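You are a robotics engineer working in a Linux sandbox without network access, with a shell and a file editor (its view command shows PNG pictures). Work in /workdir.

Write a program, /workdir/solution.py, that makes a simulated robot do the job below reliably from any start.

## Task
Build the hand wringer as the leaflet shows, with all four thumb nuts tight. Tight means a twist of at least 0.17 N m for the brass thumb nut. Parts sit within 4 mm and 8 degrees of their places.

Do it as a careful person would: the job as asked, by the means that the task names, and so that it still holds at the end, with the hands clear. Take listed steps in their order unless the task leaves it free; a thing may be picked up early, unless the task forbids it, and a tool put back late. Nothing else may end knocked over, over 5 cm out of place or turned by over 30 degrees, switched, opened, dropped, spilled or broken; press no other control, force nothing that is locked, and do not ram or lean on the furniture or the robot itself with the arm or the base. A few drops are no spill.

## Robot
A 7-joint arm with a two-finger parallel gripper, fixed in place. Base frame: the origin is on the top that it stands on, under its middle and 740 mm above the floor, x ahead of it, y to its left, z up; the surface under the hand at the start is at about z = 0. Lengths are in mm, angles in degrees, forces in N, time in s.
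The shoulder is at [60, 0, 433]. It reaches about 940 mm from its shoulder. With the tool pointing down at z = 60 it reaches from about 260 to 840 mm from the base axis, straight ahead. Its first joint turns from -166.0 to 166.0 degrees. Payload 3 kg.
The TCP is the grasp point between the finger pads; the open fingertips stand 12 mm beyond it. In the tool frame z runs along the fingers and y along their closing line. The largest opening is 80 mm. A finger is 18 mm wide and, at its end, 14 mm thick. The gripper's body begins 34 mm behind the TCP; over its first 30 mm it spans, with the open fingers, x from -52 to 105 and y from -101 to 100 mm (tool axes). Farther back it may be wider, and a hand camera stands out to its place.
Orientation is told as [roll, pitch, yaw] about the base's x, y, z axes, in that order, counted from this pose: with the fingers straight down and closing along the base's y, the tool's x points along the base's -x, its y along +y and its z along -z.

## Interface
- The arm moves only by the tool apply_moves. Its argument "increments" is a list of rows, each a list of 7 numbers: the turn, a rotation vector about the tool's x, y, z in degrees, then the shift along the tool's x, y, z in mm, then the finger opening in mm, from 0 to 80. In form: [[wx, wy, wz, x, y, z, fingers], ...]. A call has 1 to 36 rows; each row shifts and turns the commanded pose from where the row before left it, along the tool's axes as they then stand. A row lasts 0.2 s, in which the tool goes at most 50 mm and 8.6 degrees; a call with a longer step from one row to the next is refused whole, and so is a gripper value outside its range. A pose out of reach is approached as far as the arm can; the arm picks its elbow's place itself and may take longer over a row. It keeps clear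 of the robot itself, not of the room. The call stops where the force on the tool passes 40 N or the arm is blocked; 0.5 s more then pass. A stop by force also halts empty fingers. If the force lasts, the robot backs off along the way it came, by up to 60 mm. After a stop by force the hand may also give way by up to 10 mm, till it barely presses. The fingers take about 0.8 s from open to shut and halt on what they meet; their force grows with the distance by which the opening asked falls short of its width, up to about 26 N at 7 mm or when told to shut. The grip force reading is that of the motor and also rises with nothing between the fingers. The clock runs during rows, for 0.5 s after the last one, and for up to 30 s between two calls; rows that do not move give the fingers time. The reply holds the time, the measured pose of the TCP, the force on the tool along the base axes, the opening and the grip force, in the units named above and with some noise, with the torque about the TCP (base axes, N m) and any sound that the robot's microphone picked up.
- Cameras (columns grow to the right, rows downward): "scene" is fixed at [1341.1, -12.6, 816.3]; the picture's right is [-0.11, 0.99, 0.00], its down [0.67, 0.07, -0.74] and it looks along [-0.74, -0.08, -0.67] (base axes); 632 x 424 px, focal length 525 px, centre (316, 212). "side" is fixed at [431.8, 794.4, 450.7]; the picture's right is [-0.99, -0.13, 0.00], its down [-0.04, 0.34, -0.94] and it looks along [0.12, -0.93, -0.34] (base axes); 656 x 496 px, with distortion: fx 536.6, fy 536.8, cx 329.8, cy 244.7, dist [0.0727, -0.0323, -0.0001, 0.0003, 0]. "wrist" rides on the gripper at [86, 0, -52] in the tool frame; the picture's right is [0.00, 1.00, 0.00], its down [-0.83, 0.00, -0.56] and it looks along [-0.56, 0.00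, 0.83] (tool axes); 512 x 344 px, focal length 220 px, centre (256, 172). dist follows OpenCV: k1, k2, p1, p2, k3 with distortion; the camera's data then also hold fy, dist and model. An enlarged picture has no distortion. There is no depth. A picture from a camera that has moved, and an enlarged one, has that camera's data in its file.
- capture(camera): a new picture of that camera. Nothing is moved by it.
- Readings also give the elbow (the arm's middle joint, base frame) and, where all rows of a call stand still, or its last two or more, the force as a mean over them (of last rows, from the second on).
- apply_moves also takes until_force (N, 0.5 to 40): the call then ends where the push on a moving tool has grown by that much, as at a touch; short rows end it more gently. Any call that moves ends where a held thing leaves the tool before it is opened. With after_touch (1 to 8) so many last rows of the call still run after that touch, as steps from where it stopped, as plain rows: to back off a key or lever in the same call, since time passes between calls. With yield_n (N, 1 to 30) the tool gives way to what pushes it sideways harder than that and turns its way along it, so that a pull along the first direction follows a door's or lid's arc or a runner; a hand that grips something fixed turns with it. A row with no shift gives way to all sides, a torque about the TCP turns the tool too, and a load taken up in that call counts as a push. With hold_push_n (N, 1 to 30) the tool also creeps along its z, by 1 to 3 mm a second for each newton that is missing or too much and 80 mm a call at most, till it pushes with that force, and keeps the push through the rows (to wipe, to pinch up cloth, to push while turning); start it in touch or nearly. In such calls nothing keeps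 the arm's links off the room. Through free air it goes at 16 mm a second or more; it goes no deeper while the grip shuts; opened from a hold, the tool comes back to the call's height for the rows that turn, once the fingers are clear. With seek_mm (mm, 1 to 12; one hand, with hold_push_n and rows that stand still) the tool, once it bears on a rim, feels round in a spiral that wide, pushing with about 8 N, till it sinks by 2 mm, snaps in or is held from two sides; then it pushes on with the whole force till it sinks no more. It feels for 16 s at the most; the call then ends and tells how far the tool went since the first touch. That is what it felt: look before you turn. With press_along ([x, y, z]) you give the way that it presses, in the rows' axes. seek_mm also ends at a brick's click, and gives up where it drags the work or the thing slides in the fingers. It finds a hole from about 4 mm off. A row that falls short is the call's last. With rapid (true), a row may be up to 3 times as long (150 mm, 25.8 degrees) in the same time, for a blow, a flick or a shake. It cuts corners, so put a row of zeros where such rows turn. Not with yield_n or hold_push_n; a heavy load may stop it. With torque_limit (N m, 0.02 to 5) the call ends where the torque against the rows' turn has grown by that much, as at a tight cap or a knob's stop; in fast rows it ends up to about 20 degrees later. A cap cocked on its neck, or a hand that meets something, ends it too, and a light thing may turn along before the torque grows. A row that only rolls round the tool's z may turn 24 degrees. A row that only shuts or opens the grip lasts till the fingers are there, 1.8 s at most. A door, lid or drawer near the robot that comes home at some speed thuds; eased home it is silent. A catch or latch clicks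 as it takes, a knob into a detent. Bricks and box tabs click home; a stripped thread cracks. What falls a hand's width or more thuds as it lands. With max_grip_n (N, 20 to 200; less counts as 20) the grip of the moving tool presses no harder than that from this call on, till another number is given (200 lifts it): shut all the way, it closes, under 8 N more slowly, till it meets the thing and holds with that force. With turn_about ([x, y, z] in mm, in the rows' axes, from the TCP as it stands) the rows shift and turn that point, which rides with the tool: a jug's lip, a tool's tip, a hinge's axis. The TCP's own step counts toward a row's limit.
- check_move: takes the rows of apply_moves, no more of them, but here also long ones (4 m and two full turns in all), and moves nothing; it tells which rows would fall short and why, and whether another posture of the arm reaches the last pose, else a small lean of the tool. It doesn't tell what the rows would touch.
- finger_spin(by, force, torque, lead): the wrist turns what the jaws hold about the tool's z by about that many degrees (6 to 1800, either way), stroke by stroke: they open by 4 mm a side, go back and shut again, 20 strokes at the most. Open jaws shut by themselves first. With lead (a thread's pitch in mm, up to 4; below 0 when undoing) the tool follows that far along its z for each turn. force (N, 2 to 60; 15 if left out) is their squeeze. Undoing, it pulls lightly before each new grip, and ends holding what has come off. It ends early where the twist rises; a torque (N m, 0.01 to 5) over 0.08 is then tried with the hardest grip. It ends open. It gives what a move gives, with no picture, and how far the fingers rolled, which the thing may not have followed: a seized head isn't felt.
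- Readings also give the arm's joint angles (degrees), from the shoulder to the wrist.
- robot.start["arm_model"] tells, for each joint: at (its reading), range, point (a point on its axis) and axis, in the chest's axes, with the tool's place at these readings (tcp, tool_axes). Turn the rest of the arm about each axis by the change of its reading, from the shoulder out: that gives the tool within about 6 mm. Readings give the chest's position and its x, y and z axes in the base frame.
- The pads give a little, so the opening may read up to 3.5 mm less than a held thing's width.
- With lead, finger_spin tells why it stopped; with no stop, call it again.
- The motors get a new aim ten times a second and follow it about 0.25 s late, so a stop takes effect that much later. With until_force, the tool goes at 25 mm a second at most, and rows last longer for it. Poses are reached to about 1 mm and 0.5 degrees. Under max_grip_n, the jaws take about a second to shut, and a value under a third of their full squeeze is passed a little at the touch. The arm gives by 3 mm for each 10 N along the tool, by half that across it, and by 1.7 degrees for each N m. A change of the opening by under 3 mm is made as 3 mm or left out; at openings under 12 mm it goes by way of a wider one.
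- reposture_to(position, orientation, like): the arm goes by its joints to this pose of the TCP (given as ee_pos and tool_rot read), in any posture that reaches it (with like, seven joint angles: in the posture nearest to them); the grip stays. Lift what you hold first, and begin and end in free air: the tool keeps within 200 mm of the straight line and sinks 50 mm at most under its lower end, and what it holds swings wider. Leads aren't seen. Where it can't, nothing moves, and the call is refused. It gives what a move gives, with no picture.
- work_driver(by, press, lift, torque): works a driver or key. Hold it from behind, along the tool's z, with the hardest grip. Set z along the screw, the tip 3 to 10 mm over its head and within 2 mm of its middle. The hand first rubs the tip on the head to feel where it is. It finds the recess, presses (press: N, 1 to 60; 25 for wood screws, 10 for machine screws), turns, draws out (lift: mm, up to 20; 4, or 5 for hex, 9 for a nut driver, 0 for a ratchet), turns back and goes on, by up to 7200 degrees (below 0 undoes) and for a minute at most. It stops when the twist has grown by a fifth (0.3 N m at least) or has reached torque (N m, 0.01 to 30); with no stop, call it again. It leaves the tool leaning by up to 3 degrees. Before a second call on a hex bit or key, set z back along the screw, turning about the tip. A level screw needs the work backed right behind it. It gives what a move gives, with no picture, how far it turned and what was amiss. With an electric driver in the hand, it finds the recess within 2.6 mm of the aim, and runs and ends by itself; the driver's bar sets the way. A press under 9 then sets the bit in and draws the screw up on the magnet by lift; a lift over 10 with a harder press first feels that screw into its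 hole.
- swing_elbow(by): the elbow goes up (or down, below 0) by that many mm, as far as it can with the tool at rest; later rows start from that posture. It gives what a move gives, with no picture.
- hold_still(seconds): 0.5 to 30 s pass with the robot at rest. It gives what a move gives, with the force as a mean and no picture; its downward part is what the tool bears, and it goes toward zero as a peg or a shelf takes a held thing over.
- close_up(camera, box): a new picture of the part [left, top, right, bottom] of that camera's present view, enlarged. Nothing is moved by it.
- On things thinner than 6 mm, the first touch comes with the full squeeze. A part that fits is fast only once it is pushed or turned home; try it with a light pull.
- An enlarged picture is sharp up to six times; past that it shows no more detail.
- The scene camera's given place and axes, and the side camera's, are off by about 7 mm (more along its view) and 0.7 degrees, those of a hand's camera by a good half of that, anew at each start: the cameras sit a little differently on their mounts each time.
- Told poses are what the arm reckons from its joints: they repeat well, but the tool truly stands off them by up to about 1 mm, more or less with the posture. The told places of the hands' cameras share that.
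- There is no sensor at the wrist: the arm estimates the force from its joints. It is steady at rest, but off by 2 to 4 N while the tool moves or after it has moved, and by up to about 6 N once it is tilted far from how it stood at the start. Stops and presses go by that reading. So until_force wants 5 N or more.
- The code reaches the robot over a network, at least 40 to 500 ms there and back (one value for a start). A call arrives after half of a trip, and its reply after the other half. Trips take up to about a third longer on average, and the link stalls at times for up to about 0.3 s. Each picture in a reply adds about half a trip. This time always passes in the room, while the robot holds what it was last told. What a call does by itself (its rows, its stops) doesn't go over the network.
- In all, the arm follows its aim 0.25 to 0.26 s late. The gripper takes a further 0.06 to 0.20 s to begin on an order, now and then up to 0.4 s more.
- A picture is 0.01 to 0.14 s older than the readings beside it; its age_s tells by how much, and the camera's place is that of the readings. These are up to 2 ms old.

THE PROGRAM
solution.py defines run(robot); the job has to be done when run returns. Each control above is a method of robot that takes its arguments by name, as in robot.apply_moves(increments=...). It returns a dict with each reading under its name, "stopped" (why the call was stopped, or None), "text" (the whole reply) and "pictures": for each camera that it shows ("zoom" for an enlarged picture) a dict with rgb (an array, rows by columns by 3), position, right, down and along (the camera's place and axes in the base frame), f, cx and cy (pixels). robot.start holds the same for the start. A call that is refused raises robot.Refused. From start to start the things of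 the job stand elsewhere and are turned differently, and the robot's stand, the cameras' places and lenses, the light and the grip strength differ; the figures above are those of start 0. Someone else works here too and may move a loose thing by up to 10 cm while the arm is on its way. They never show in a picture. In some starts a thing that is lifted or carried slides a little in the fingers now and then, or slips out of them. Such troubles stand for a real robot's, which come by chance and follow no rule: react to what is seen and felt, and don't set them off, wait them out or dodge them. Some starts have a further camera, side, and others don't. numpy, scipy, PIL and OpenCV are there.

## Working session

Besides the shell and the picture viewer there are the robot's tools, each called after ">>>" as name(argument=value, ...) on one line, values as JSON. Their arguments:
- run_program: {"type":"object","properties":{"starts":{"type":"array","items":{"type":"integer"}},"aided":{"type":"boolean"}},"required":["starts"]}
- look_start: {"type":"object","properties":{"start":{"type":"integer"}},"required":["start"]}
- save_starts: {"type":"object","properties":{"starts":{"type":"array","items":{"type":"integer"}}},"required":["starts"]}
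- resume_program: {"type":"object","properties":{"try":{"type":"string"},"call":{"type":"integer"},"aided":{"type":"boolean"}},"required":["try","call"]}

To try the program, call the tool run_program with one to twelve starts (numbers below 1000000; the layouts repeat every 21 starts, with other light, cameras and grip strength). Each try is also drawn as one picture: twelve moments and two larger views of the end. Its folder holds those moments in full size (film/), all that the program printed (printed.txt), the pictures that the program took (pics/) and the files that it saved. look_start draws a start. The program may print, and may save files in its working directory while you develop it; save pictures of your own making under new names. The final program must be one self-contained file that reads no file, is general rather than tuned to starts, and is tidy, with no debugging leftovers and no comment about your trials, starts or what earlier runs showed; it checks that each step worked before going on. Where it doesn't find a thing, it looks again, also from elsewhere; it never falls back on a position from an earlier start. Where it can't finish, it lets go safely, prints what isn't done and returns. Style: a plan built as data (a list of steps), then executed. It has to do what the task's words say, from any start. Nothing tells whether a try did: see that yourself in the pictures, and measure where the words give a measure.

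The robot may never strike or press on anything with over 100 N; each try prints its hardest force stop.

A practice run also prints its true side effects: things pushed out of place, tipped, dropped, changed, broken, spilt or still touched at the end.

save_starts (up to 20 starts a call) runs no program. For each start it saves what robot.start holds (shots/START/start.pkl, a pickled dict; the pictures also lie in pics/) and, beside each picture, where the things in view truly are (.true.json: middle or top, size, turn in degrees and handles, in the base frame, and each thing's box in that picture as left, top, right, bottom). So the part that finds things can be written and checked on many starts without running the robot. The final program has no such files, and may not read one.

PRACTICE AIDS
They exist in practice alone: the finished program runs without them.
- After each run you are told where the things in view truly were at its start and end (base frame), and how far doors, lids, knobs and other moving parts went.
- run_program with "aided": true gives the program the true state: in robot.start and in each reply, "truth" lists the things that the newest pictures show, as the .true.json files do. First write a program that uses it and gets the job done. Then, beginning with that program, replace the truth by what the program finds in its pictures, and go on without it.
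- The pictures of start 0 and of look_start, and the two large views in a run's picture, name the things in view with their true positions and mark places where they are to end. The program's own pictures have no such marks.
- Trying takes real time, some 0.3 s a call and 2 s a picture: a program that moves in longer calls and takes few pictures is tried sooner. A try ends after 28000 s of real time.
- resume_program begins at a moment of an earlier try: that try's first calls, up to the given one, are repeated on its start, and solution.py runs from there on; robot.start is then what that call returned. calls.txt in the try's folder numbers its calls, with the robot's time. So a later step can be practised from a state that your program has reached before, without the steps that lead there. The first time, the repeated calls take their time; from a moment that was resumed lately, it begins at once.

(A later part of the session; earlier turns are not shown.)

>>> run_program(starts=[136,137,138,139,140,141,142,143,144,145,146,147], aided=true)

```text
start 136: the program ran to its end; ended at 1280 s after 715 calls; force stops 0; side effects: none; picture: runs/069_start136/film.png
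truly, at the start (base frame, mm): wringer frame middle [536.0, 163.0, 75.0], turned -168.0 degrees; drip tray middle [102.0, 287.0, 7.0], turned -97.0 degrees; crank roller middle [799.0, 191.0, 40.0], turned -97.0 degrees; top roller middle [731.0, 228.0, 40.0], turned -97.0 degrees; lower block middle [343.0, 380.0, 7.0], turned -168.0 degrees; upper block middle [258.0, 252.0, 11.0], turned 166.0 degrees; rubber buffer middle [285.0, 390.0, 8.0], turned 148.0 degrees; cheek yoke middle [192.0, 208.0, 5.0], turned -90.0 degrees; feed board middle [528.0, 381.0, 5.0], turned 174.0 degrees; lower block middle [277.0, 337.0, 7.0], turned 159.0 degrees; upper block middle [212.0, 292.0, 11.0], turned 175.0 degrees; rubber buffer middle [206.0, 336.0, 8.0], turned -163.0 degrees; cheek yoke middle [332.0, 185.0, 5.0], turned -69.0 degrees; feed board middle [553.0, 305.0, 5.0], turned -178.0 degrees; brass thumb nut middle [298.0, 114.0, 7.0], turned -168.0 degrees; brass thumb nut middle [195.0, 166.0, 7.0], turned 166.0 degrees
truly, at the end (base frame, mm): wringer frame middle [537.0, 162.0, 75.0], turned -168.0 degrees; drip tray middle [536.0, 162.0, 17.0], turned -168.0 degrees; crank roller middle [509.0, 157.0, 46.0], turned -168.0 degrees; top roller middle [536.0, 163.0, 82.0], turned -168.0 degrees; lower block middle [427.0, 139.0, 27.0], turned -168.0 degrees; upper block middle [427.0, 140.0, 105.0], turned -168.0 degrees; rubber buffer middle [646.0, 185.0, 115.0], turned -170.0 degrees; cheek yoke middle [427.0, 141.0, 130.0], turned 12.0 degrees; feed board middle [526.0, 215.0, 53.0], turned -168.0 degrees; lower block middle [647.0, 185.0, 27.0], turned -168.0 degrees; upper block middle [646.0, 185.0, 105.0], turned -168.0 degrees; rubber buffer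 middle [426.0, 140.0, 115.0], turned 146.0 degrees; cheek yoke middle [646.0, 186.0, 130.0], turned -169.0 degrees; feed board middle [548.0, 110.0, 53.0], turned -168.0 degrees; brass thumb nut middle [651.0, 161.0, 142.0], turned -153.0 degrees; brass thumb nut middle [432.0, 115.0, 142.0], turned -166.0 degrees
[178 s3] Setback: the crank roller has slid in the jaws.
[715 s16] DONE
[715 s16] calls 715 real 1639

start 137: the program ran to its end; ended at 1676 s after 736 calls; force stops 0; side effects: none; picture: runs/069_start137/film.png
truly, at the start (base frame, mm): wringer frame middle [478.0, -249.0, 75.0], turned 127.0 degrees; drip tray middle [265.0, 131.0, 7.0], turned -125.0 degrees; crank roller middle [683.0, -517.0, 40.0], turned -137.0 degrees; top roller middle [654.0, -445.0, 40.0], turned -137.0 degrees; lower block middle [466.0, 0.0, 7.0], turned 130.0 degrees; upper block middle [540.0, -4.0, 11.0], turned 123.0 degrees; rubber buffer middle [384.0, 27.0, 8.0], turned 158.0 degrees; cheek yoke middle [333.0, -18.0, 5.0], turned -137.0 degrees; feed board middle [646.0, -121.0, 5.0], turned 132.0 degrees; lower block middle [417.0, -36.0, 7.0], turned 132.0 degrees; upper block middle [441.0, 91.0, 11.0], turned 126.0 degrees; rubber buffer middle [280.0, 39.0, 8.0], turned 157.0 degrees; cheek yoke middle [269.0, -20.0, 5.0], turned -141.0 degrees; feed board middle [597.0, -181.0, 5.0], turned 133.0 degrees; brass thumb nut middle [344.0, -98.0, 7.0], turned 127.0 degrees; brass thumb nut middle [208.0, -110.0, 7.0], turned 148.0 degrees
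truly, at the end (base frame, mm): wringer frame middle [478.0, -249.0, 75.0], turned 127.0 degrees; drip tray middle [477.0, -248.0, 17.0], turned 127.0 degrees; crank roller middle [460.0, -226.0, 46.0], turned 127.0 degrees; top roller middle [478.0, -249.0, 82.0], turned 127.0 degrees; lower block middle [410.0, -159.0, 27.0], turned 127.0 degrees; upper block middle [410.0, -160.0, 105.0], turned 127.0 degrees; rubber buffer middle [545.0, -339.0, 115.0], turned 151.0 degrees; cheek yoke middle [545.0, -339.0, 130.0], turned -53.0 degrees; feed board middle [521.0, -216.0, 53.0], turned 127.0 degrees; lower block middle [545.0, -338.0, 27.0], turned 127.0 degrees; upper block middle [545.0, -339.0, 105.0], turned 127.0 degrees; rubber buffer middle [410.0, -160.0, 115.0], turned 152.0 degrees; cheek yoke middle [410.0, -160.0, 130.0], turned -53.0 degrees; feed board middle [435.0, -281.0, 53.0], turned 127.0 degrees; brass thumb nut middle [430.0, -144.0, 142.0], turned 106.0 degrees; brass thumb nut middle [390.0, -175.0, 142.0], turned 140.0 degrees
[124 s1] Setback: the lower block doesn't sit in its seat.
[336 s8] Setback: the jaws have not closed on the rubber buffer.
[736 s16] DONE
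[736 s16] calls 736 real 1871

start 138: the program ran to its end; ended at 1453 s after 684 calls; force stops 0; side effects: none; picture: runs/069_start138/film.png
truly, at the start (base frame, mm): wringer frame middle [439.0, -237.0, 75.0], turned 125.0 degrees; drip tray middle [256.0, 130.0, 7.0], turned -118.0 degrees; crank roller middle [776.0, -416.0, 40.0], turned -133.0 degrees; top roller middle [742.0, -346.0, 40.0], turned -133.0 degrees; lower block middle [444.0, -3.0, 7.0], turned 136.0 degrees; upper block middle [389.0, 13.0, 11.0], turned 161.0 degrees; rubber buffer middle [409.0, 86.0, 8.0], turned 126.0 degrees; cheek yoke middle [310.0, -7.0, 5.0], turned -114.0 degrees; feed board middle [658.0, -131.0, 5.0], turned 124.0 degrees; lower block middle [469.0, 82.0, 7.0], turned 130.0 degrees; upper block middle [344.0, 44.0, 11.0], turned 122.0 degrees; rubber buffer middle [335.0, 96.0, 8.0], turned 145.0 degrees; cheek yoke middle [256.0, -22.0, 5.0], turned -140.0 degrees; feed board middle [600.0, -177.0, 5.0], turned 135.0 degrees; brass thumb nut middle [219.0, -141.0, 7.0], turned 164.0 degrees; brass thumb nut middle [294.0, -95.0, 7.0], turned 115.0 degrees
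truly, at the end (base frame, mm): wringer frame middle [439.0, -237.0, 75.0], turned 125.0 degrees; drip tray middle [438.0, -237.0, 17.0], turned 125.0 degrees; crank roller middle [422.0, -214.0, 46.0], turned 125.0 degrees; top roller middle [438.0, -237.0, 82.0], turned 125.0 degrees; lower block middle [503.0, -329.0, 27.0], turned 125.0 degrees; upper block middle [502.0, -329.0, 105.0], turned 125.0 degrees; rubber buffer middle [502.0, -329.0, 115.0], turned 127.0 degrees; cheek yoke middle [502.0, -329.0, 130.0], turned -55.0 degrees; feed board middle [395.0, -267.0, 53.0], turned 125.0 degrees; lower block middle [374.0, -145.0, 27.0], turned 125.0 degrees; upper block middle [374.0, -145.0, 105.0], turned 125.0 degrees; rubber buffer middle [374.0, -145.0, 115.0], turned -165.0 degrees; cheek yoke middle [375.0, -146.0, 130.0], turned -55.0 degrees; feed board middle [483.0, -206.0, 53.0], turned 125.0 degrees; brass thumb nut middle [482.0, -343.0, 142.0], turned -152.0 degrees; brass thumb nut middle [354.0, -159.0, 142.0], turned -98.0 degrees
[684 s16] DONE
[684 s16] calls 684 real 1683

start 139: the program ran to its end; ended at 1550 s after 753 calls; force stops 0; side effects: none; picture: runs/069_start139/film.png
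truly, at the start (base frame, mm): wringer frame middle [574.0, -268.0, 75.0], turned 131.0 degrees; drip tray middle [243.0, 91.0, 7.0], turned -148.0 degrees; crank roller middle [796.0, -449.0, 40.0], turned -120.0 degrees; top roller middle [748.0, -389.0, 40.0], turned -120.0 degrees; lower block middle [559.0, 62.0, 7.0], turned 100.0 degrees; upper block middle [336.0, -51.0, 11.0], turned 99.0 degrees; rubber buffer middle [426.0, 163.0, 8.0], turned 127.0 degrees; cheek yoke middle [414.0, -44.0, 5.0], turned -112.0 degrees; feed board middle [744.0, -125.0, 5.0], turned 134.0 degrees; lower block middle [533.0, -6.0, 7.0], turned 152.0 degrees; upper block middle [468.0, 83.0, 11.0], turned 147.0 degrees; rubber buffer middle [406.0, 44.0, 8.0], turned 127.0 degrees; cheek yoke middle [351.0, -219.0, 5.0], turned -141.0 degrees; feed board middle [659.0, -160.0, 5.0], turned 135.0 degrees; brass thumb nut middle [309.0, -140.0, 7.0], turned 154.0 degrees; brass thumb nut middle [347.0, 24.0, 7.0], turned 131.0 degrees
truly, at the end (base frame, mm): wringer frame middle [573.0, -269.0, 75.0], turned 131.0 degrees; drip tray middle [572.0, -269.0, 17.0], turned 131.0 degrees; crank roller middle [555.0, -247.0, 46.0], turned 131.0 degrees; top roller middle [573.0, -269.0, 82.0], turned 131.0 degrees; lower block middle [646.0, -353.0, 27.0], turned 131.0 degrees; upper block middle [500.0, -184.0, 105.0], turned 130.0 degrees; rubber buffer middle [499.0, -184.0, 115.0], turned 80.0 degrees; cheek yoke middle [646.0, -354.0, 130.0], turned -49.0 degrees; feed board middle [614.0, -234.0, 53.0], turned 131.0 degrees; lower block middle [500.0, -183.0, 27.0], turned 131.0 degrees; upper block middle [646.0, -354.0, 105.0], turned 131.0 degrees; rubber buffer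 middle [645.0, -354.0, 115.0], turned 168.0 degrees; cheek yoke middle [499.0, -183.0, 130.0], turned -49.0 degrees; feed board middle [532.0, -303.0, 53.0], turned 131.0 degrees; brass thumb nut middle [627.0, -370.0, 142.0], turned 180.0 degrees; brass thumb nut middle [481.0, -200.0, 142.0], turned 112.0 degrees
[169 s3] Setback: the crank roller has to be taken another way.
[490 s11] Setback: the nut is not yet tight.
[753 s16] DONE
[753 s16] calls 753 real 1899

start 140: the program ran to its end; ended at 1251 s after 713 calls; force stops 0; side effects: none; picture: runs/069_start140/film.png
truly, at the start (base frame, mm): wringer frame middle [557.0, 204.0, 75.0], turned 174.0 degrees; drip tray middle [130.0, 330.0, 7.0], turned -65.0 degrees; crank roller middle [862.0, 180.0, 40.0], turned -73.0 degrees; top roller middle [784.0, 187.0, 40.0], turned -73.0 degrees; lower block middle [372.0, 383.0, 7.0], turned -178.0 degrees; upper block middle [333.0, 321.0, 11.0], turned 179.0 degrees; rubber buffer middle [235.0, 413.0, 8.0], turned 164.0 degrees; cheek yoke middle [264.0, 264.0, 5.0], turned -109.0 degrees; feed board middle [655.0, 423.0, 5.0], turned -176.0 degrees; lower block middle [297.0, 389.0, 7.0], turned -154.0 degrees; upper block middle [266.0, 318.0, 11.0], turned 170.0 degrees; rubber buffer middle [239.0, 370.0, 8.0], turned -178.0 degrees; cheek yoke middle [356.0, 256.0, 5.0], turned -79.0 degrees; feed board middle [615.0, 344.0, 5.0], turned 175.0 degrees; brass thumb nut middle [319.0, 159.0, 7.0], turned -156.0 degrees; brass thumb nut middle [212.0, 167.0, 7.0], turned -168.0 degrees
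truly, at the end (base frame, mm): wringer frame middle [557.0, 204.0, 75.0], turned 173.0 degrees; drip tray middle [556.0, 203.0, 17.0], turned 173.0 degrees; crank roller middle [528.0, 207.0, 46.0], turned 173.0 degrees; top roller middle [557.0, 204.0, 82.0], turned -7.0 degrees; lower block middle [668.0, 190.0, 27.0], turned 173.0 degrees; upper block middle [446.0, 217.0, 105.0], turned 173.0 degrees; rubber buffer middle [446.0, 216.0, 115.0], turned 112.0 degrees; cheek yoke middle [668.0, 191.0, 130.0], turned 174.0 degrees; feed board middle [550.0, 150.0, 53.0], turned 174.0 degrees; lower block middle [445.0, 216.0, 27.0], turned 173.0 degrees; upper block middle [668.0, 191.0, 105.0], turned 173.0 degrees; rubber buffer middle [668.0, 191.0, 115.0], turned 171.0 degrees; cheek yoke middle [445.0, 216.0, 130.0], turned 174.0 degrees; feed board middle [562.0, 257.0, 53.0], turned 173.0 degrees; brass thumb nut middle [665.0, 166.0, 142.0], turned 162.0 degrees; brass thumb nut middle [443.0, 191.0, 142.0], turned 158.0 degrees
[170 s3] Setback: the crank roller has slipped out of the jaws.
[713 s16] DONE
[713 s16] calls 713 real 1615

start 141: the program ran to its end; ended at 1467 s after 757 calls; force stops 0; side effects: none; picture: runs/069_start141/film.png
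truly, at the start (base frame, mm): wringer frame middle [566.0, -245.0, 75.0], turned 136.0 degrees; drip tray middle [222.0, -5.0, 7.0], turned -116.0 degrees; crank roller middle [800.0, -414.0, 40.0], turned -140.0 degrees; top roller middle [775.0, -340.0, 40.0], turned -140.0 degrees; lower block middle [581.0, -93.0, 7.0], turned 141.0 degrees; upper block middle [499.0, -3.0, 11.0], turned 155.0 degrees; rubber buffer middle [358.0, 71.0, 8.0], turned 130.0 degrees; cheek yoke middle [442.0, -65.0, 5.0], turned -133.0 degrees; feed board middle [719.0, -138.0, 5.0], turned 139.0 degrees; lower block middle [535.0, 88.0, 7.0], turned 130.0 degrees; upper block middle [391.0, 18.0, 11.0], turned 136.0 degrees; rubber buffer middle [448.0, 154.0, 8.0], turned 112.0 degrees; cheek yoke middle [398.0, -107.0, 5.0], turned -138.0 degrees; feed board middle [671.0, -177.0, 5.0], turned 135.0 degrees; brass thumb nut middle [347.0, -43.0, 7.0], turned 140.0 degrees; brass thumb nut middle [356.0, -123.0, 7.0], turned 149.0 degrees
truly, at the end (base frame, mm): wringer frame middle [566.0, -245.0, 75.0], turned 136.0 degrees; drip tray middle [566.0, -244.0, 17.0], turned 135.0 degrees; crank roller middle [546.0, -225.0, 46.0], turned 136.0 degrees; top roller middle [566.0, -245.0, 82.0], turned -44.0 degrees; lower block middle [486.0, -167.0, 27.0], turned 136.0 degrees; upper block middle [646.0, -323.0, 105.0], turned 136.0 degrees; rubber buffer middle [486.0, -167.0, 115.0], turned 83.0 degrees; cheek yoke middle [646.0, -324.0, 130.0], turned -45.0 degrees; feed board middle [528.0, -283.0, 53.0], turned 136.0 degrees; lower block middle [646.0, -323.0, 27.0], turned 136.0 degrees; upper block middle [487.0, -167.0, 105.0], turned 136.0 degrees; rubber buffer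 middle [646.0, -323.0, 115.0], turned 67.0 degrees; cheek yoke middle [486.0, -167.0, 130.0], turned -44.0 degrees; feed board middle [603.0, -206.0, 53.0], turned -44.0 degrees; brass thumb nut middle [469.0, -185.0, 142.0], turned 143.0 degrees; brass thumb nut middle [629.0, -341.0, 142.0], turned 111.0 degrees
[203 s3] Setback: the crank roller has to be taken another way.
[757 s16] DONE
[757 s16] calls 757 real 1784

start 142: the program ran to its end; ended at 1303 s after 709 calls; force stops 0; side effects: none; picture: runs/069_start142/film.png
truly, at the start (base frame, mm): wringer frame middle [496.0, -332.0, 75.0], turned 136.0 degrees; drip tray middle [256.0, 83.0, 7.0], turned -120.0 degrees; crank roller middle [702.0, -567.0, 40.0], turned -148.0 degrees; top roller middle [688.0, -491.0, 40.0], turned -148.0 degrees; lower block middle [462.0, -33.0, 7.0], turned 139.0 degrees; upper block middle [408.0, -75.0, 11.0], turned 124.0 degrees; rubber buffer middle [312.0, -36.0, 8.0], turned 120.0 degrees; cheek yoke middle [373.0, -117.0, 5.0], turned -144.0 degrees; feed board middle [666.0, -191.0, 5.0], turned 133.0 degrees; lower block middle [415.0, 11.0, 7.0], turned 136.0 degrees; upper block middle [383.0, -36.0, 11.0], turned 138.0 degrees; rubber buffer middle [402.0, 79.0, 8.0], turned 113.0 degrees; cheek yoke middle [289.0, -76.0, 5.0], turned -139.0 degrees; feed board middle [631.0, -293.0, 5.0], turned 128.0 degrees; brass thumb nut middle [333.0, -170.0, 7.0], turned 164.0 degrees; brass thumb nut middle [305.0, -217.0, 7.0], turned 148.0 degrees
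truly, at the end (base frame, mm): wringer frame middle [496.0, -333.0, 75.0], turned 135.0 degrees; drip tray middle [495.0, -333.0, 17.0], turned 135.0 degrees; crank roller middle [476.0, -313.0, 46.0], turned 135.0 degrees; top roller middle [495.0, -333.0, 82.0], turned -45.0 degrees; lower block middle [416.0, -254.0, 27.0], turned 135.0 degrees; upper block middle [416.0, -254.0, 105.0], turned 135.0 degrees; rubber buffer middle [415.0, -254.0, 115.0], turned -45.0 degrees; cheek yoke middle [575.0, -410.0, 130.0], turned 135.0 degrees; feed board middle [457.0, -371.0, 53.0], turned 135.0 degrees; lower block middle [575.0, -412.0, 27.0], turned 135.0 degrees; upper block middle [575.0, -412.0, 105.0], turned 135.0 degrees; rubber buffer middle [575.0, -412.0, 115.0], turned 142.0 degrees; cheek yoke middle [416.0, -254.0, 130.0], turned -45.0 degrees; feed board middle [533.0, -294.0, 53.0], turned 135.0 degrees; brass thumb nut middle [434.0, -236.0, 142.0], turned 148.0 degrees; brass thumb nut middle [399.0, -272.0, 142.0], turned 131.0 degrees
[709 s16] DONE
[709 s16] calls 709 real 1728

start 143: the program ran to its end; ended at 1307 s after 752 calls; force stops 0; side effects: none; picture: runs/069_start143/film.png
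truly, at the start (base frame, mm): wringer frame middle [479.0, -265.0, 75.0], turned 131.0 degrees; drip tray middle [213.0, 130.0, 7.0], turned -139.0 degrees; crank roller middle [739.0, -436.0, 40.0], turned -106.0 degrees; top roller middle [678.0, -389.0, 40.0], turned -106.0 degrees; lower block middle [439.0, -25.0, 7.0], turned 112.0 degrees; upper block middle [411.0, -91.0, 11.0], turned 134.0 degrees; rubber buffer middle [390.0, 167.0, 8.0], turned 174.0 degrees; cheek yoke middle [291.0, 13.0, 5.0], turned -136.0 degrees; feed board middle [645.0, -118.0, 5.0], turned 140.0 degrees; lower block middle [461.0, 46.0, 7.0], turned 144.0 degrees; upper block middle [363.0, 6.0, 11.0], turned 134.0 degrees; rubber buffer middle [362.0, 120.0, 8.0], turned 131.0 degrees; cheek yoke middle [341.0, -62.0, 5.0], turned -134.0 degrees; feed board middle [607.0, -178.0, 5.0], turned 138.0 degrees; brass thumb nut middle [330.0, -178.0, 7.0], turned 135.0 degrees; brass thumb nut middle [182.0, -62.0, 7.0], turned 106.0 degrees
truly, at the end (base frame, mm): wringer frame middle [478.0, -265.0, 75.0], turned 131.0 degrees; drip tray middle [479.0, -265.0, 17.0], turned 131.0 degrees; crank roller middle [460.0, -243.0, 46.0], turned 131.0 degrees; top roller middle [479.0, -265.0, 82.0], turned -49.0 degrees; lower block middle [552.0, -349.0, 27.0], turned 132.0 degrees; upper block middle [404.0, -181.0, 105.0], turned 131.0 degrees; rubber buffer middle [552.0, -349.0, 115.0], turned 110.0 degrees; cheek yoke middle [404.0, -181.0, 130.0], turned -49.0 degrees; feed board middle [519.0, -230.0, 53.0], turned 131.0 degrees; lower block middle [404.0, -181.0, 27.0], turned 131.0 degrees; upper block middle [552.0, -349.0, 105.0], turned 132.0 degrees; rubber buffer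 middle [404.0, -181.0, 115.0], turned 84.0 degrees; cheek yoke middle [552.0, -350.0, 130.0], turned -49.0 degrees; feed board middle [438.0, -301.0, 53.0], turned 131.0 degrees; brass thumb nut middle [423.0, -164.0, 142.0], turned 169.0 degrees; brass thumb nut middle [386.0, -197.0, 142.0], turned 48.0 degrees
[752 s16] DONE
[752 s16] calls 752 real 1604

start 144: the program ran to its end; ended at 2101 s after 1160 calls; force stops 0; side effects: none; picture: runs/069_start144/film.png
truly, at the start (base frame, mm): wringer frame middle [515.0, -249.0, 75.0], turned 136.0 degrees; drip tray middle [213.0, 110.0, 7.0], turned -129.0 degrees; crank roller middle [746.0, -444.0, 40.0], turned -125.0 degrees; top roller middle [703.0, -379.0, 40.0], turned -125.0 degrees; lower block middle [464.0, 25.0, 7.0], turned 124.0 degrees; upper block middle [399.0, -2.0, 11.0], turned 110.0 degrees; rubber buffer middle [343.0, 147.0, 8.0], turned 166.0 degrees; cheek yoke middle [378.0, -68.0, 5.0], turned -121.0 degrees; feed board middle [680.0, -126.0, 5.0], turned 134.0 degrees; lower block middle [418.0, 88.0, 7.0], turned 141.0 degrees; upper block middle [305.0, -74.0, 11.0], turned 129.0 degrees; rubber buffer middle [383.0, 61.0, 8.0], turned 131.0 degrees; cheek yoke middle [276.0, 4.0, 5.0], turned -167.0 degrees; feed board middle [591.0, -150.0, 5.0], turned 129.0 degrees; brass thumb nut middle [322.0, -143.0, 7.0], turned 105.0 degrees; brass thumb nut middle [208.0, -27.0, 7.0], turned 113.0 degrees
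truly, at the end (base frame, mm): wringer frame middle [514.0, -249.0, 75.0], turned 136.0 degrees; drip tray middle [514.0, -249.0, 17.0], turned 136.0 degrees; crank roller middle [494.0, -230.0, 46.0], turned 136.0 degrees; top roller middle [514.0, -249.0, 82.0], turned 136.0 degrees; lower block middle [434.0, -172.0, 27.0], turned 136.0 degrees; upper block middle [595.0, -327.0, 105.0], turned -44.0 degrees; rubber buffer middle [434.0, -171.0, 115.0], turned 106.0 degrees; cheek yoke middle [595.0, -327.0, 130.0], turned 136.0 degrees; feed board middle [476.0, -288.0, 53.0], turned 136.0 degrees; lower block middle [594.0, -328.0, 27.0], turned 136.0 degrees; upper block middle [434.0, -171.0, 105.0], turned 136.0 degrees; rubber buffer middle [595.0, -328.0, 115.0], turned 100.0 degrees; cheek yoke middle [434.0, -171.0, 130.0], turned -44.0 degrees; feed board middle [552.0, -210.0, 58.0], turned 135.0 degrees; brass thumb nut middle [416.0, -189.0, 142.0], turned 106.0 degrees; brass thumb nut middle [577.0, -345.0, 142.0], turned 102.0 degrees
[254 s5] Setback: the upper block has slipped out of the jaws.
[589 s13] Setback: the thumb nut has slipped out of the jaws.
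[969 s16] Setback: the feed board has slipped out of the jaws.
[1092 s16] Setback: the feed board has slipped out of the jaws.
[1115 s16] Setback: the feed board has slipped out of the jaws.
[1160 s16] DONE
[1160 s16] calls 1160 real 2370

start 145: the program ran to its end; ended at 1312 s after 751 calls; force stops 0; side effects: none; picture: runs/069_start145/film.png
truly, at the start (base frame, mm): wringer frame middle [571.0, 215.0, 75.0], turned 170.0 degrees; drip tray middle [115.0, 286.0, 7.0], turned -114.0 degrees; crank roller middle [851.0, 256.0, 40.0], turned -84.0 degrees; top roller middle [776.0, 277.0, 40.0], turned -84.0 degrees; lower block middle [371.0, 283.0, 7.0], turned -164.0 degrees; upper block middle [372.0, 389.0, 11.0], turned 177.0 degrees; rubber buffer middle [260.0, 342.0, 8.0], turned 150.0 degrees; cheek yoke middle [270.0, 271.0, 5.0], turned -108.0 degrees; feed board middle [564.0, 425.0, 5.0], turned -176.0 degrees; lower block middle [271.0, 406.0, 7.0], turned -149.0 degrees; upper block middle [310.0, 330.0, 11.0], turned 165.0 degrees; rubber buffer middle [210.0, 336.0, 8.0], turned -146.0 degrees; cheek yoke middle [256.0, 219.0, 5.0], turned -85.0 degrees; feed board middle [602.0, 355.0, 5.0], turned -177.0 degrees; brass thumb nut middle [331.0, 147.0, 7.0], turned 177.0 degrees; brass thumb nut middle [210.0, 177.0, 7.0], turned 166.0 degrees
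truly, at the end (base frame, mm): wringer frame middle [571.0, 215.0, 75.0], turned 169.0 degrees; drip tray middle [570.0, 214.0, 17.0], turned -10.0 degrees; crank roller middle [543.0, 220.0, 46.0], turned 169.0 degrees; top roller middle [570.0, 215.0, 82.0], turned 169.0 degrees; lower block middle [461.0, 235.0, 27.0], turned 170.0 degrees; upper block middle [460.0, 235.0, 105.0], turned 170.0 degrees; rubber buffer middle [681.0, 194.0, 115.0], turned 124.0 degrees; cheek yoke middle [681.0, 194.0, 130.0], turned 169.0 degrees; feed board middle [580.0, 268.0, 53.0], turned 169.0 degrees; lower block middle [681.0, 194.0, 27.0], turned 169.0 degrees; upper block middle [681.0, 195.0, 105.0], turned 169.0 degrees; rubber buffer middle [461.0, 235.0, 115.0], turned 172.0 degrees; cheek yoke middle [461.0, 235.0, 130.0], turned -10.0 degrees; feed board middle [561.0, 162.0, 53.0], turned 170.0 degrees; brass thumb nut middle [676.0, 170.0, 142.0], turned 126.0 degrees; brass thumb nut middle [456.0, 211.0, 142.0], turned 143.0 degrees
[144 s2] Setback: the lower block is no longer where it lay.
[751 s16] DONE
[751 s16] calls 751 real 1645

start 146: the program ran to its end; ended at 1701 s after 848 calls; force stops 0; side effects: none; picture: runs/069_start146/film.png
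truly, at the start (base frame, mm): wringer frame middle [550.0, -92.0, 75.0], turned -165.0 degrees; drip tray middle [180.0, -145.0, 7.0], turned -82.0 degrees; crank roller middle [863.0, -119.0, 40.0], turned -69.0 degrees; top roller middle [786.0, -117.0, 40.0], turned -69.0 degrees; lower block middle [364.0, 133.0, 7.0], turned -171.0 degrees; upper block middle [374.0, 43.0, 11.0], turned 179.0 degrees; rubber buffer middle [304.0, 143.0, 8.0], turned -166.0 degrees; cheek yoke middle [302.0, -31.0, 5.0], turned -88.0 degrees; feed board middle [690.0, 109.0, 5.0], turned 177.0 degrees; lower block middle [276.0, 96.0, 7.0], turned -176.0 degrees; upper block middle [302.0, 24.0, 11.0], turned -172.0 degrees; rubber buffer middle [211.0, -11.0, 8.0], turned 155.0 degrees; cheek yoke middle [295.0, -69.0, 5.0], turned -96.0 degrees; feed board middle [600.0, 49.0, 5.0], turned 180.0 degrees; brass thumb nut middle [320.0, -244.0, 7.0], turned 166.0 degrees; brass thumb nut middle [322.0, -150.0, 7.0], turned 175.0 degrees
truly, at the end (base frame, mm): wringer frame middle [551.0, -92.0, 75.0], turned -165.0 degrees; drip tray middle [551.0, -92.0, 17.0], turned 16.0 degrees; crank roller middle [522.0, -100.0, 46.0], turned -165.0 degrees; top roller middle [550.0, -92.0, 82.0], turned 15.0 degrees; lower block middle [659.0, -63.0, 27.0], turned -165.0 degrees; upper block middle [658.0, -63.0, 105.0], turned -165.0 degrees; rubber buffer middle [658.0, -63.0, 115.0], turned 119.0 degrees; cheek yoke middle [658.0, -63.0, 130.0], turned -165.0 degrees; feed board middle [565.0, -144.0, 53.0], turned -165.0 degrees; lower block middle [442.0, -122.0, 27.0], turned 15.0 degrees; upper block middle [442.0, -122.0, 105.0], turned -165.0 degrees; rubber buffer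 middle [442.0, -122.0, 115.0], turned 61.0 degrees; cheek yoke middle [442.0, -122.0, 130.0], turned -165.0 degrees; feed board middle [537.0, -40.0, 53.0], turned -165.0 degrees; brass thumb nut middle [652.0, -39.0, 142.0], turned -165.0 degrees; brass thumb nut middle [449.0, -146.0, 142.0], turned 175.0 degrees
[95 s1] Setback: the lower block has slipped out of the jaws.
[284 s6] Setback: the upper block has slipped out of the jaws.
[452 s10] Setback: the yoke has slipped out of the jaws.
[806 s16] Setback: the feed board has slipped out of the jaws.
[848 s16] DONE
[848 s16] calls 848 real 1865

start 147: the program ran to its end; ended at 1503 s after 829 calls; force stops 0; side effects: none; picture: runs/069_start147/film.png
truly, at the start (base frame, mm): wringer frame middle [528.0, -207.0, 75.0], turned 136.0 degrees; drip tray middle [248.0, 60.0, 7.0], turned -115.0 degrees; crank roller middle [790.0, -441.0, 40.0], turned -113.0 degrees; top roller middle [735.0, -387.0, 40.0], turned -113.0 degrees; lower block middle [543.0, 64.0, 7.0], turned 124.0 degrees; upper block middle [551.0, -76.0, 11.0], turned 141.0 degrees; rubber buffer middle [460.0, 1.0, 8.0], turned 165.0 degrees; cheek yoke middle [404.0, -39.0, 5.0], turned -140.0 degrees; feed board middle [765.0, -137.0, 5.0], turned 134.0 degrees; lower block middle [498.0, 98.0, 7.0], turned 161.0 degrees; upper block middle [423.0, 21.0, 11.0], turned 136.0 degrees; rubber buffer middle [457.0, 137.0, 8.0], turned 136.0 degrees; cheek yoke middle [362.0, -58.0, 5.0], turned -129.0 degrees; feed board middle [702.0, -166.0, 5.0], turned 137.0 degrees; brass thumb nut middle [345.0, -117.0, 7.0], turned 149.0 degrees; brass thumb nut middle [283.0, -34.0, 7.0], turned 125.0 degrees
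truly, at the end (base frame, mm): wringer frame middle [528.0, -208.0, 75.0], turned 136.0 degrees; drip tray middle [527.0, -207.0, 17.0], turned 135.0 degrees; crank roller middle [508.0, -188.0, 46.0], turned 135.0 degrees; top roller middle [528.0, -208.0, 82.0], turned 135.0 degrees; lower block middle [608.0, -286.0, 27.0], turned 135.0 degrees; upper block middle [447.0, -129.0, 105.0], turned -44.0 degrees; rubber buffer middle [447.0, -130.0, 115.0], turned 90.0 degrees; cheek yoke middle [448.0, -129.0, 130.0], turned -44.0 degrees; feed board middle [490.0, -246.0, 53.0], turned 136.0 degrees; lower block middle [447.0, -129.0, 27.0], turned 135.0 degrees; upper block middle [607.0, -286.0, 105.0], turned 136.0 degrees; rubber buffer middle [607.0, -287.0, 115.0], turned -174.0 degrees; cheek yoke middle [607.0, -286.0, 130.0], turned -44.0 degrees; feed board middle [566.0, -169.0, 53.0], turned 136.0 degrees; brass thumb nut middle [465.0, -111.0, 142.0], turned 133.0 degrees; brass thumb nut middle [590.0, -304.0, 142.0], turned 107.0 degrees
[93 s0] Setback: the drip tray doesn't sit in its seat.
[502 s11] Setback: the thumb nut has slipped out of the jaws.
[829 s16] DONE
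[829 s16] calls 829 real 1770
```

```bash
cd /workdir; ls; ls runs 2>/dev/null | tail -15; wc -l src/*.py; cat ev.sh tr.sh mk.sh
```

```text
__pycache__
ba1.py
c1.py
c2.py
dbg.py
debug.py
dev.py
e1.py
e10.py
e2.py
e3.py
e4.py
e5.py
e6.py
e7.py
e8.py
e9.py
ed.py
ev.sh
f1.py
f2.py
f3.py
f4.py
f5.py
f6.py
f7.py
f8.py
geo.py
grid.py
kin.py
leaf.pkl
lib0.py
mk.sh
mkp.sh
mont.py
n1.py
n2.py
o1.txt
o2.txt
pics
probe.py
q1.py
q10.py
q11.py
q12.py
q13.py
q14.py
q15.py
q2.py
q3.py
q4.py
q5.py
q6.py
q7.py
q8.py
q9.py
runs
s1.py
shots
showlog.py
sl.py
solution.py
src
src_bak1
src_bak10
src_bak11
src_bak12
src_bak13
src_bak2
src_bak3
src_bak4
src_bak5
src_bak6
src_bak7
src_bak8
src_bak9
start0
t1.py
t2.py
t3.py
t4.py
t5.py
t6.py
t7.py
t8.py
t9.py
t_v.py
tmp_run.py
tr.py
tr.sh
v
x1.py
068_start20
068_start6
068_start9
069_start136
069_start137
069_start138
069_start139
069_start140
069_start141
069_start142
069_start143
069_start144
069_start145
069_start146
069_start147
   254 src/10_geometry.py
   320 src/20_parts.py
   235 src/30_vision.py
   307 src/40_arm.py
   346 src/50_eyes.py
   352 src/60_plan.py
   557 src/70_job.py
  2371 total
#!/bin/bash
# ev.sh RUN STEP : events only
/workdir/tr.sh $1 $2 | grep -v '^\[[0-9]*\] \(am\|rp\) ' | sed 's/ d \[.*//' | cut -c1-130
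#!/bin/bash
# tr.sh RUN STEP
awk "/STEP $2 /,/STEP $(($2+1)) /" /workdir/runs/$1/trace.txt | sed 's/stopped in row/sir/; s/: the force on the tool changed by as much as was asked//; s/   apply_moves/am/; s/   reposture_to 0/rp/; s/  */ /g; s/\[ /[/g' | cut -c1-175
#!/bin/bash
# mk.sh UPTO [try k]
cd /workdir
if [ -n "$2" ]; then R="('$2', $3)"; python3 -c "import pickle;print('resume at call',pickle.load(open('runs/$2/state$3.pkl','rb'))['calls'])"; else R=None; fi
(cat src/*.py; echo; echo "UPTO, RESUME, INJ = $1, $R, ${INJ:-0}"; cat debug.py) > solution.py
python3 -m py_compile solution.py
```

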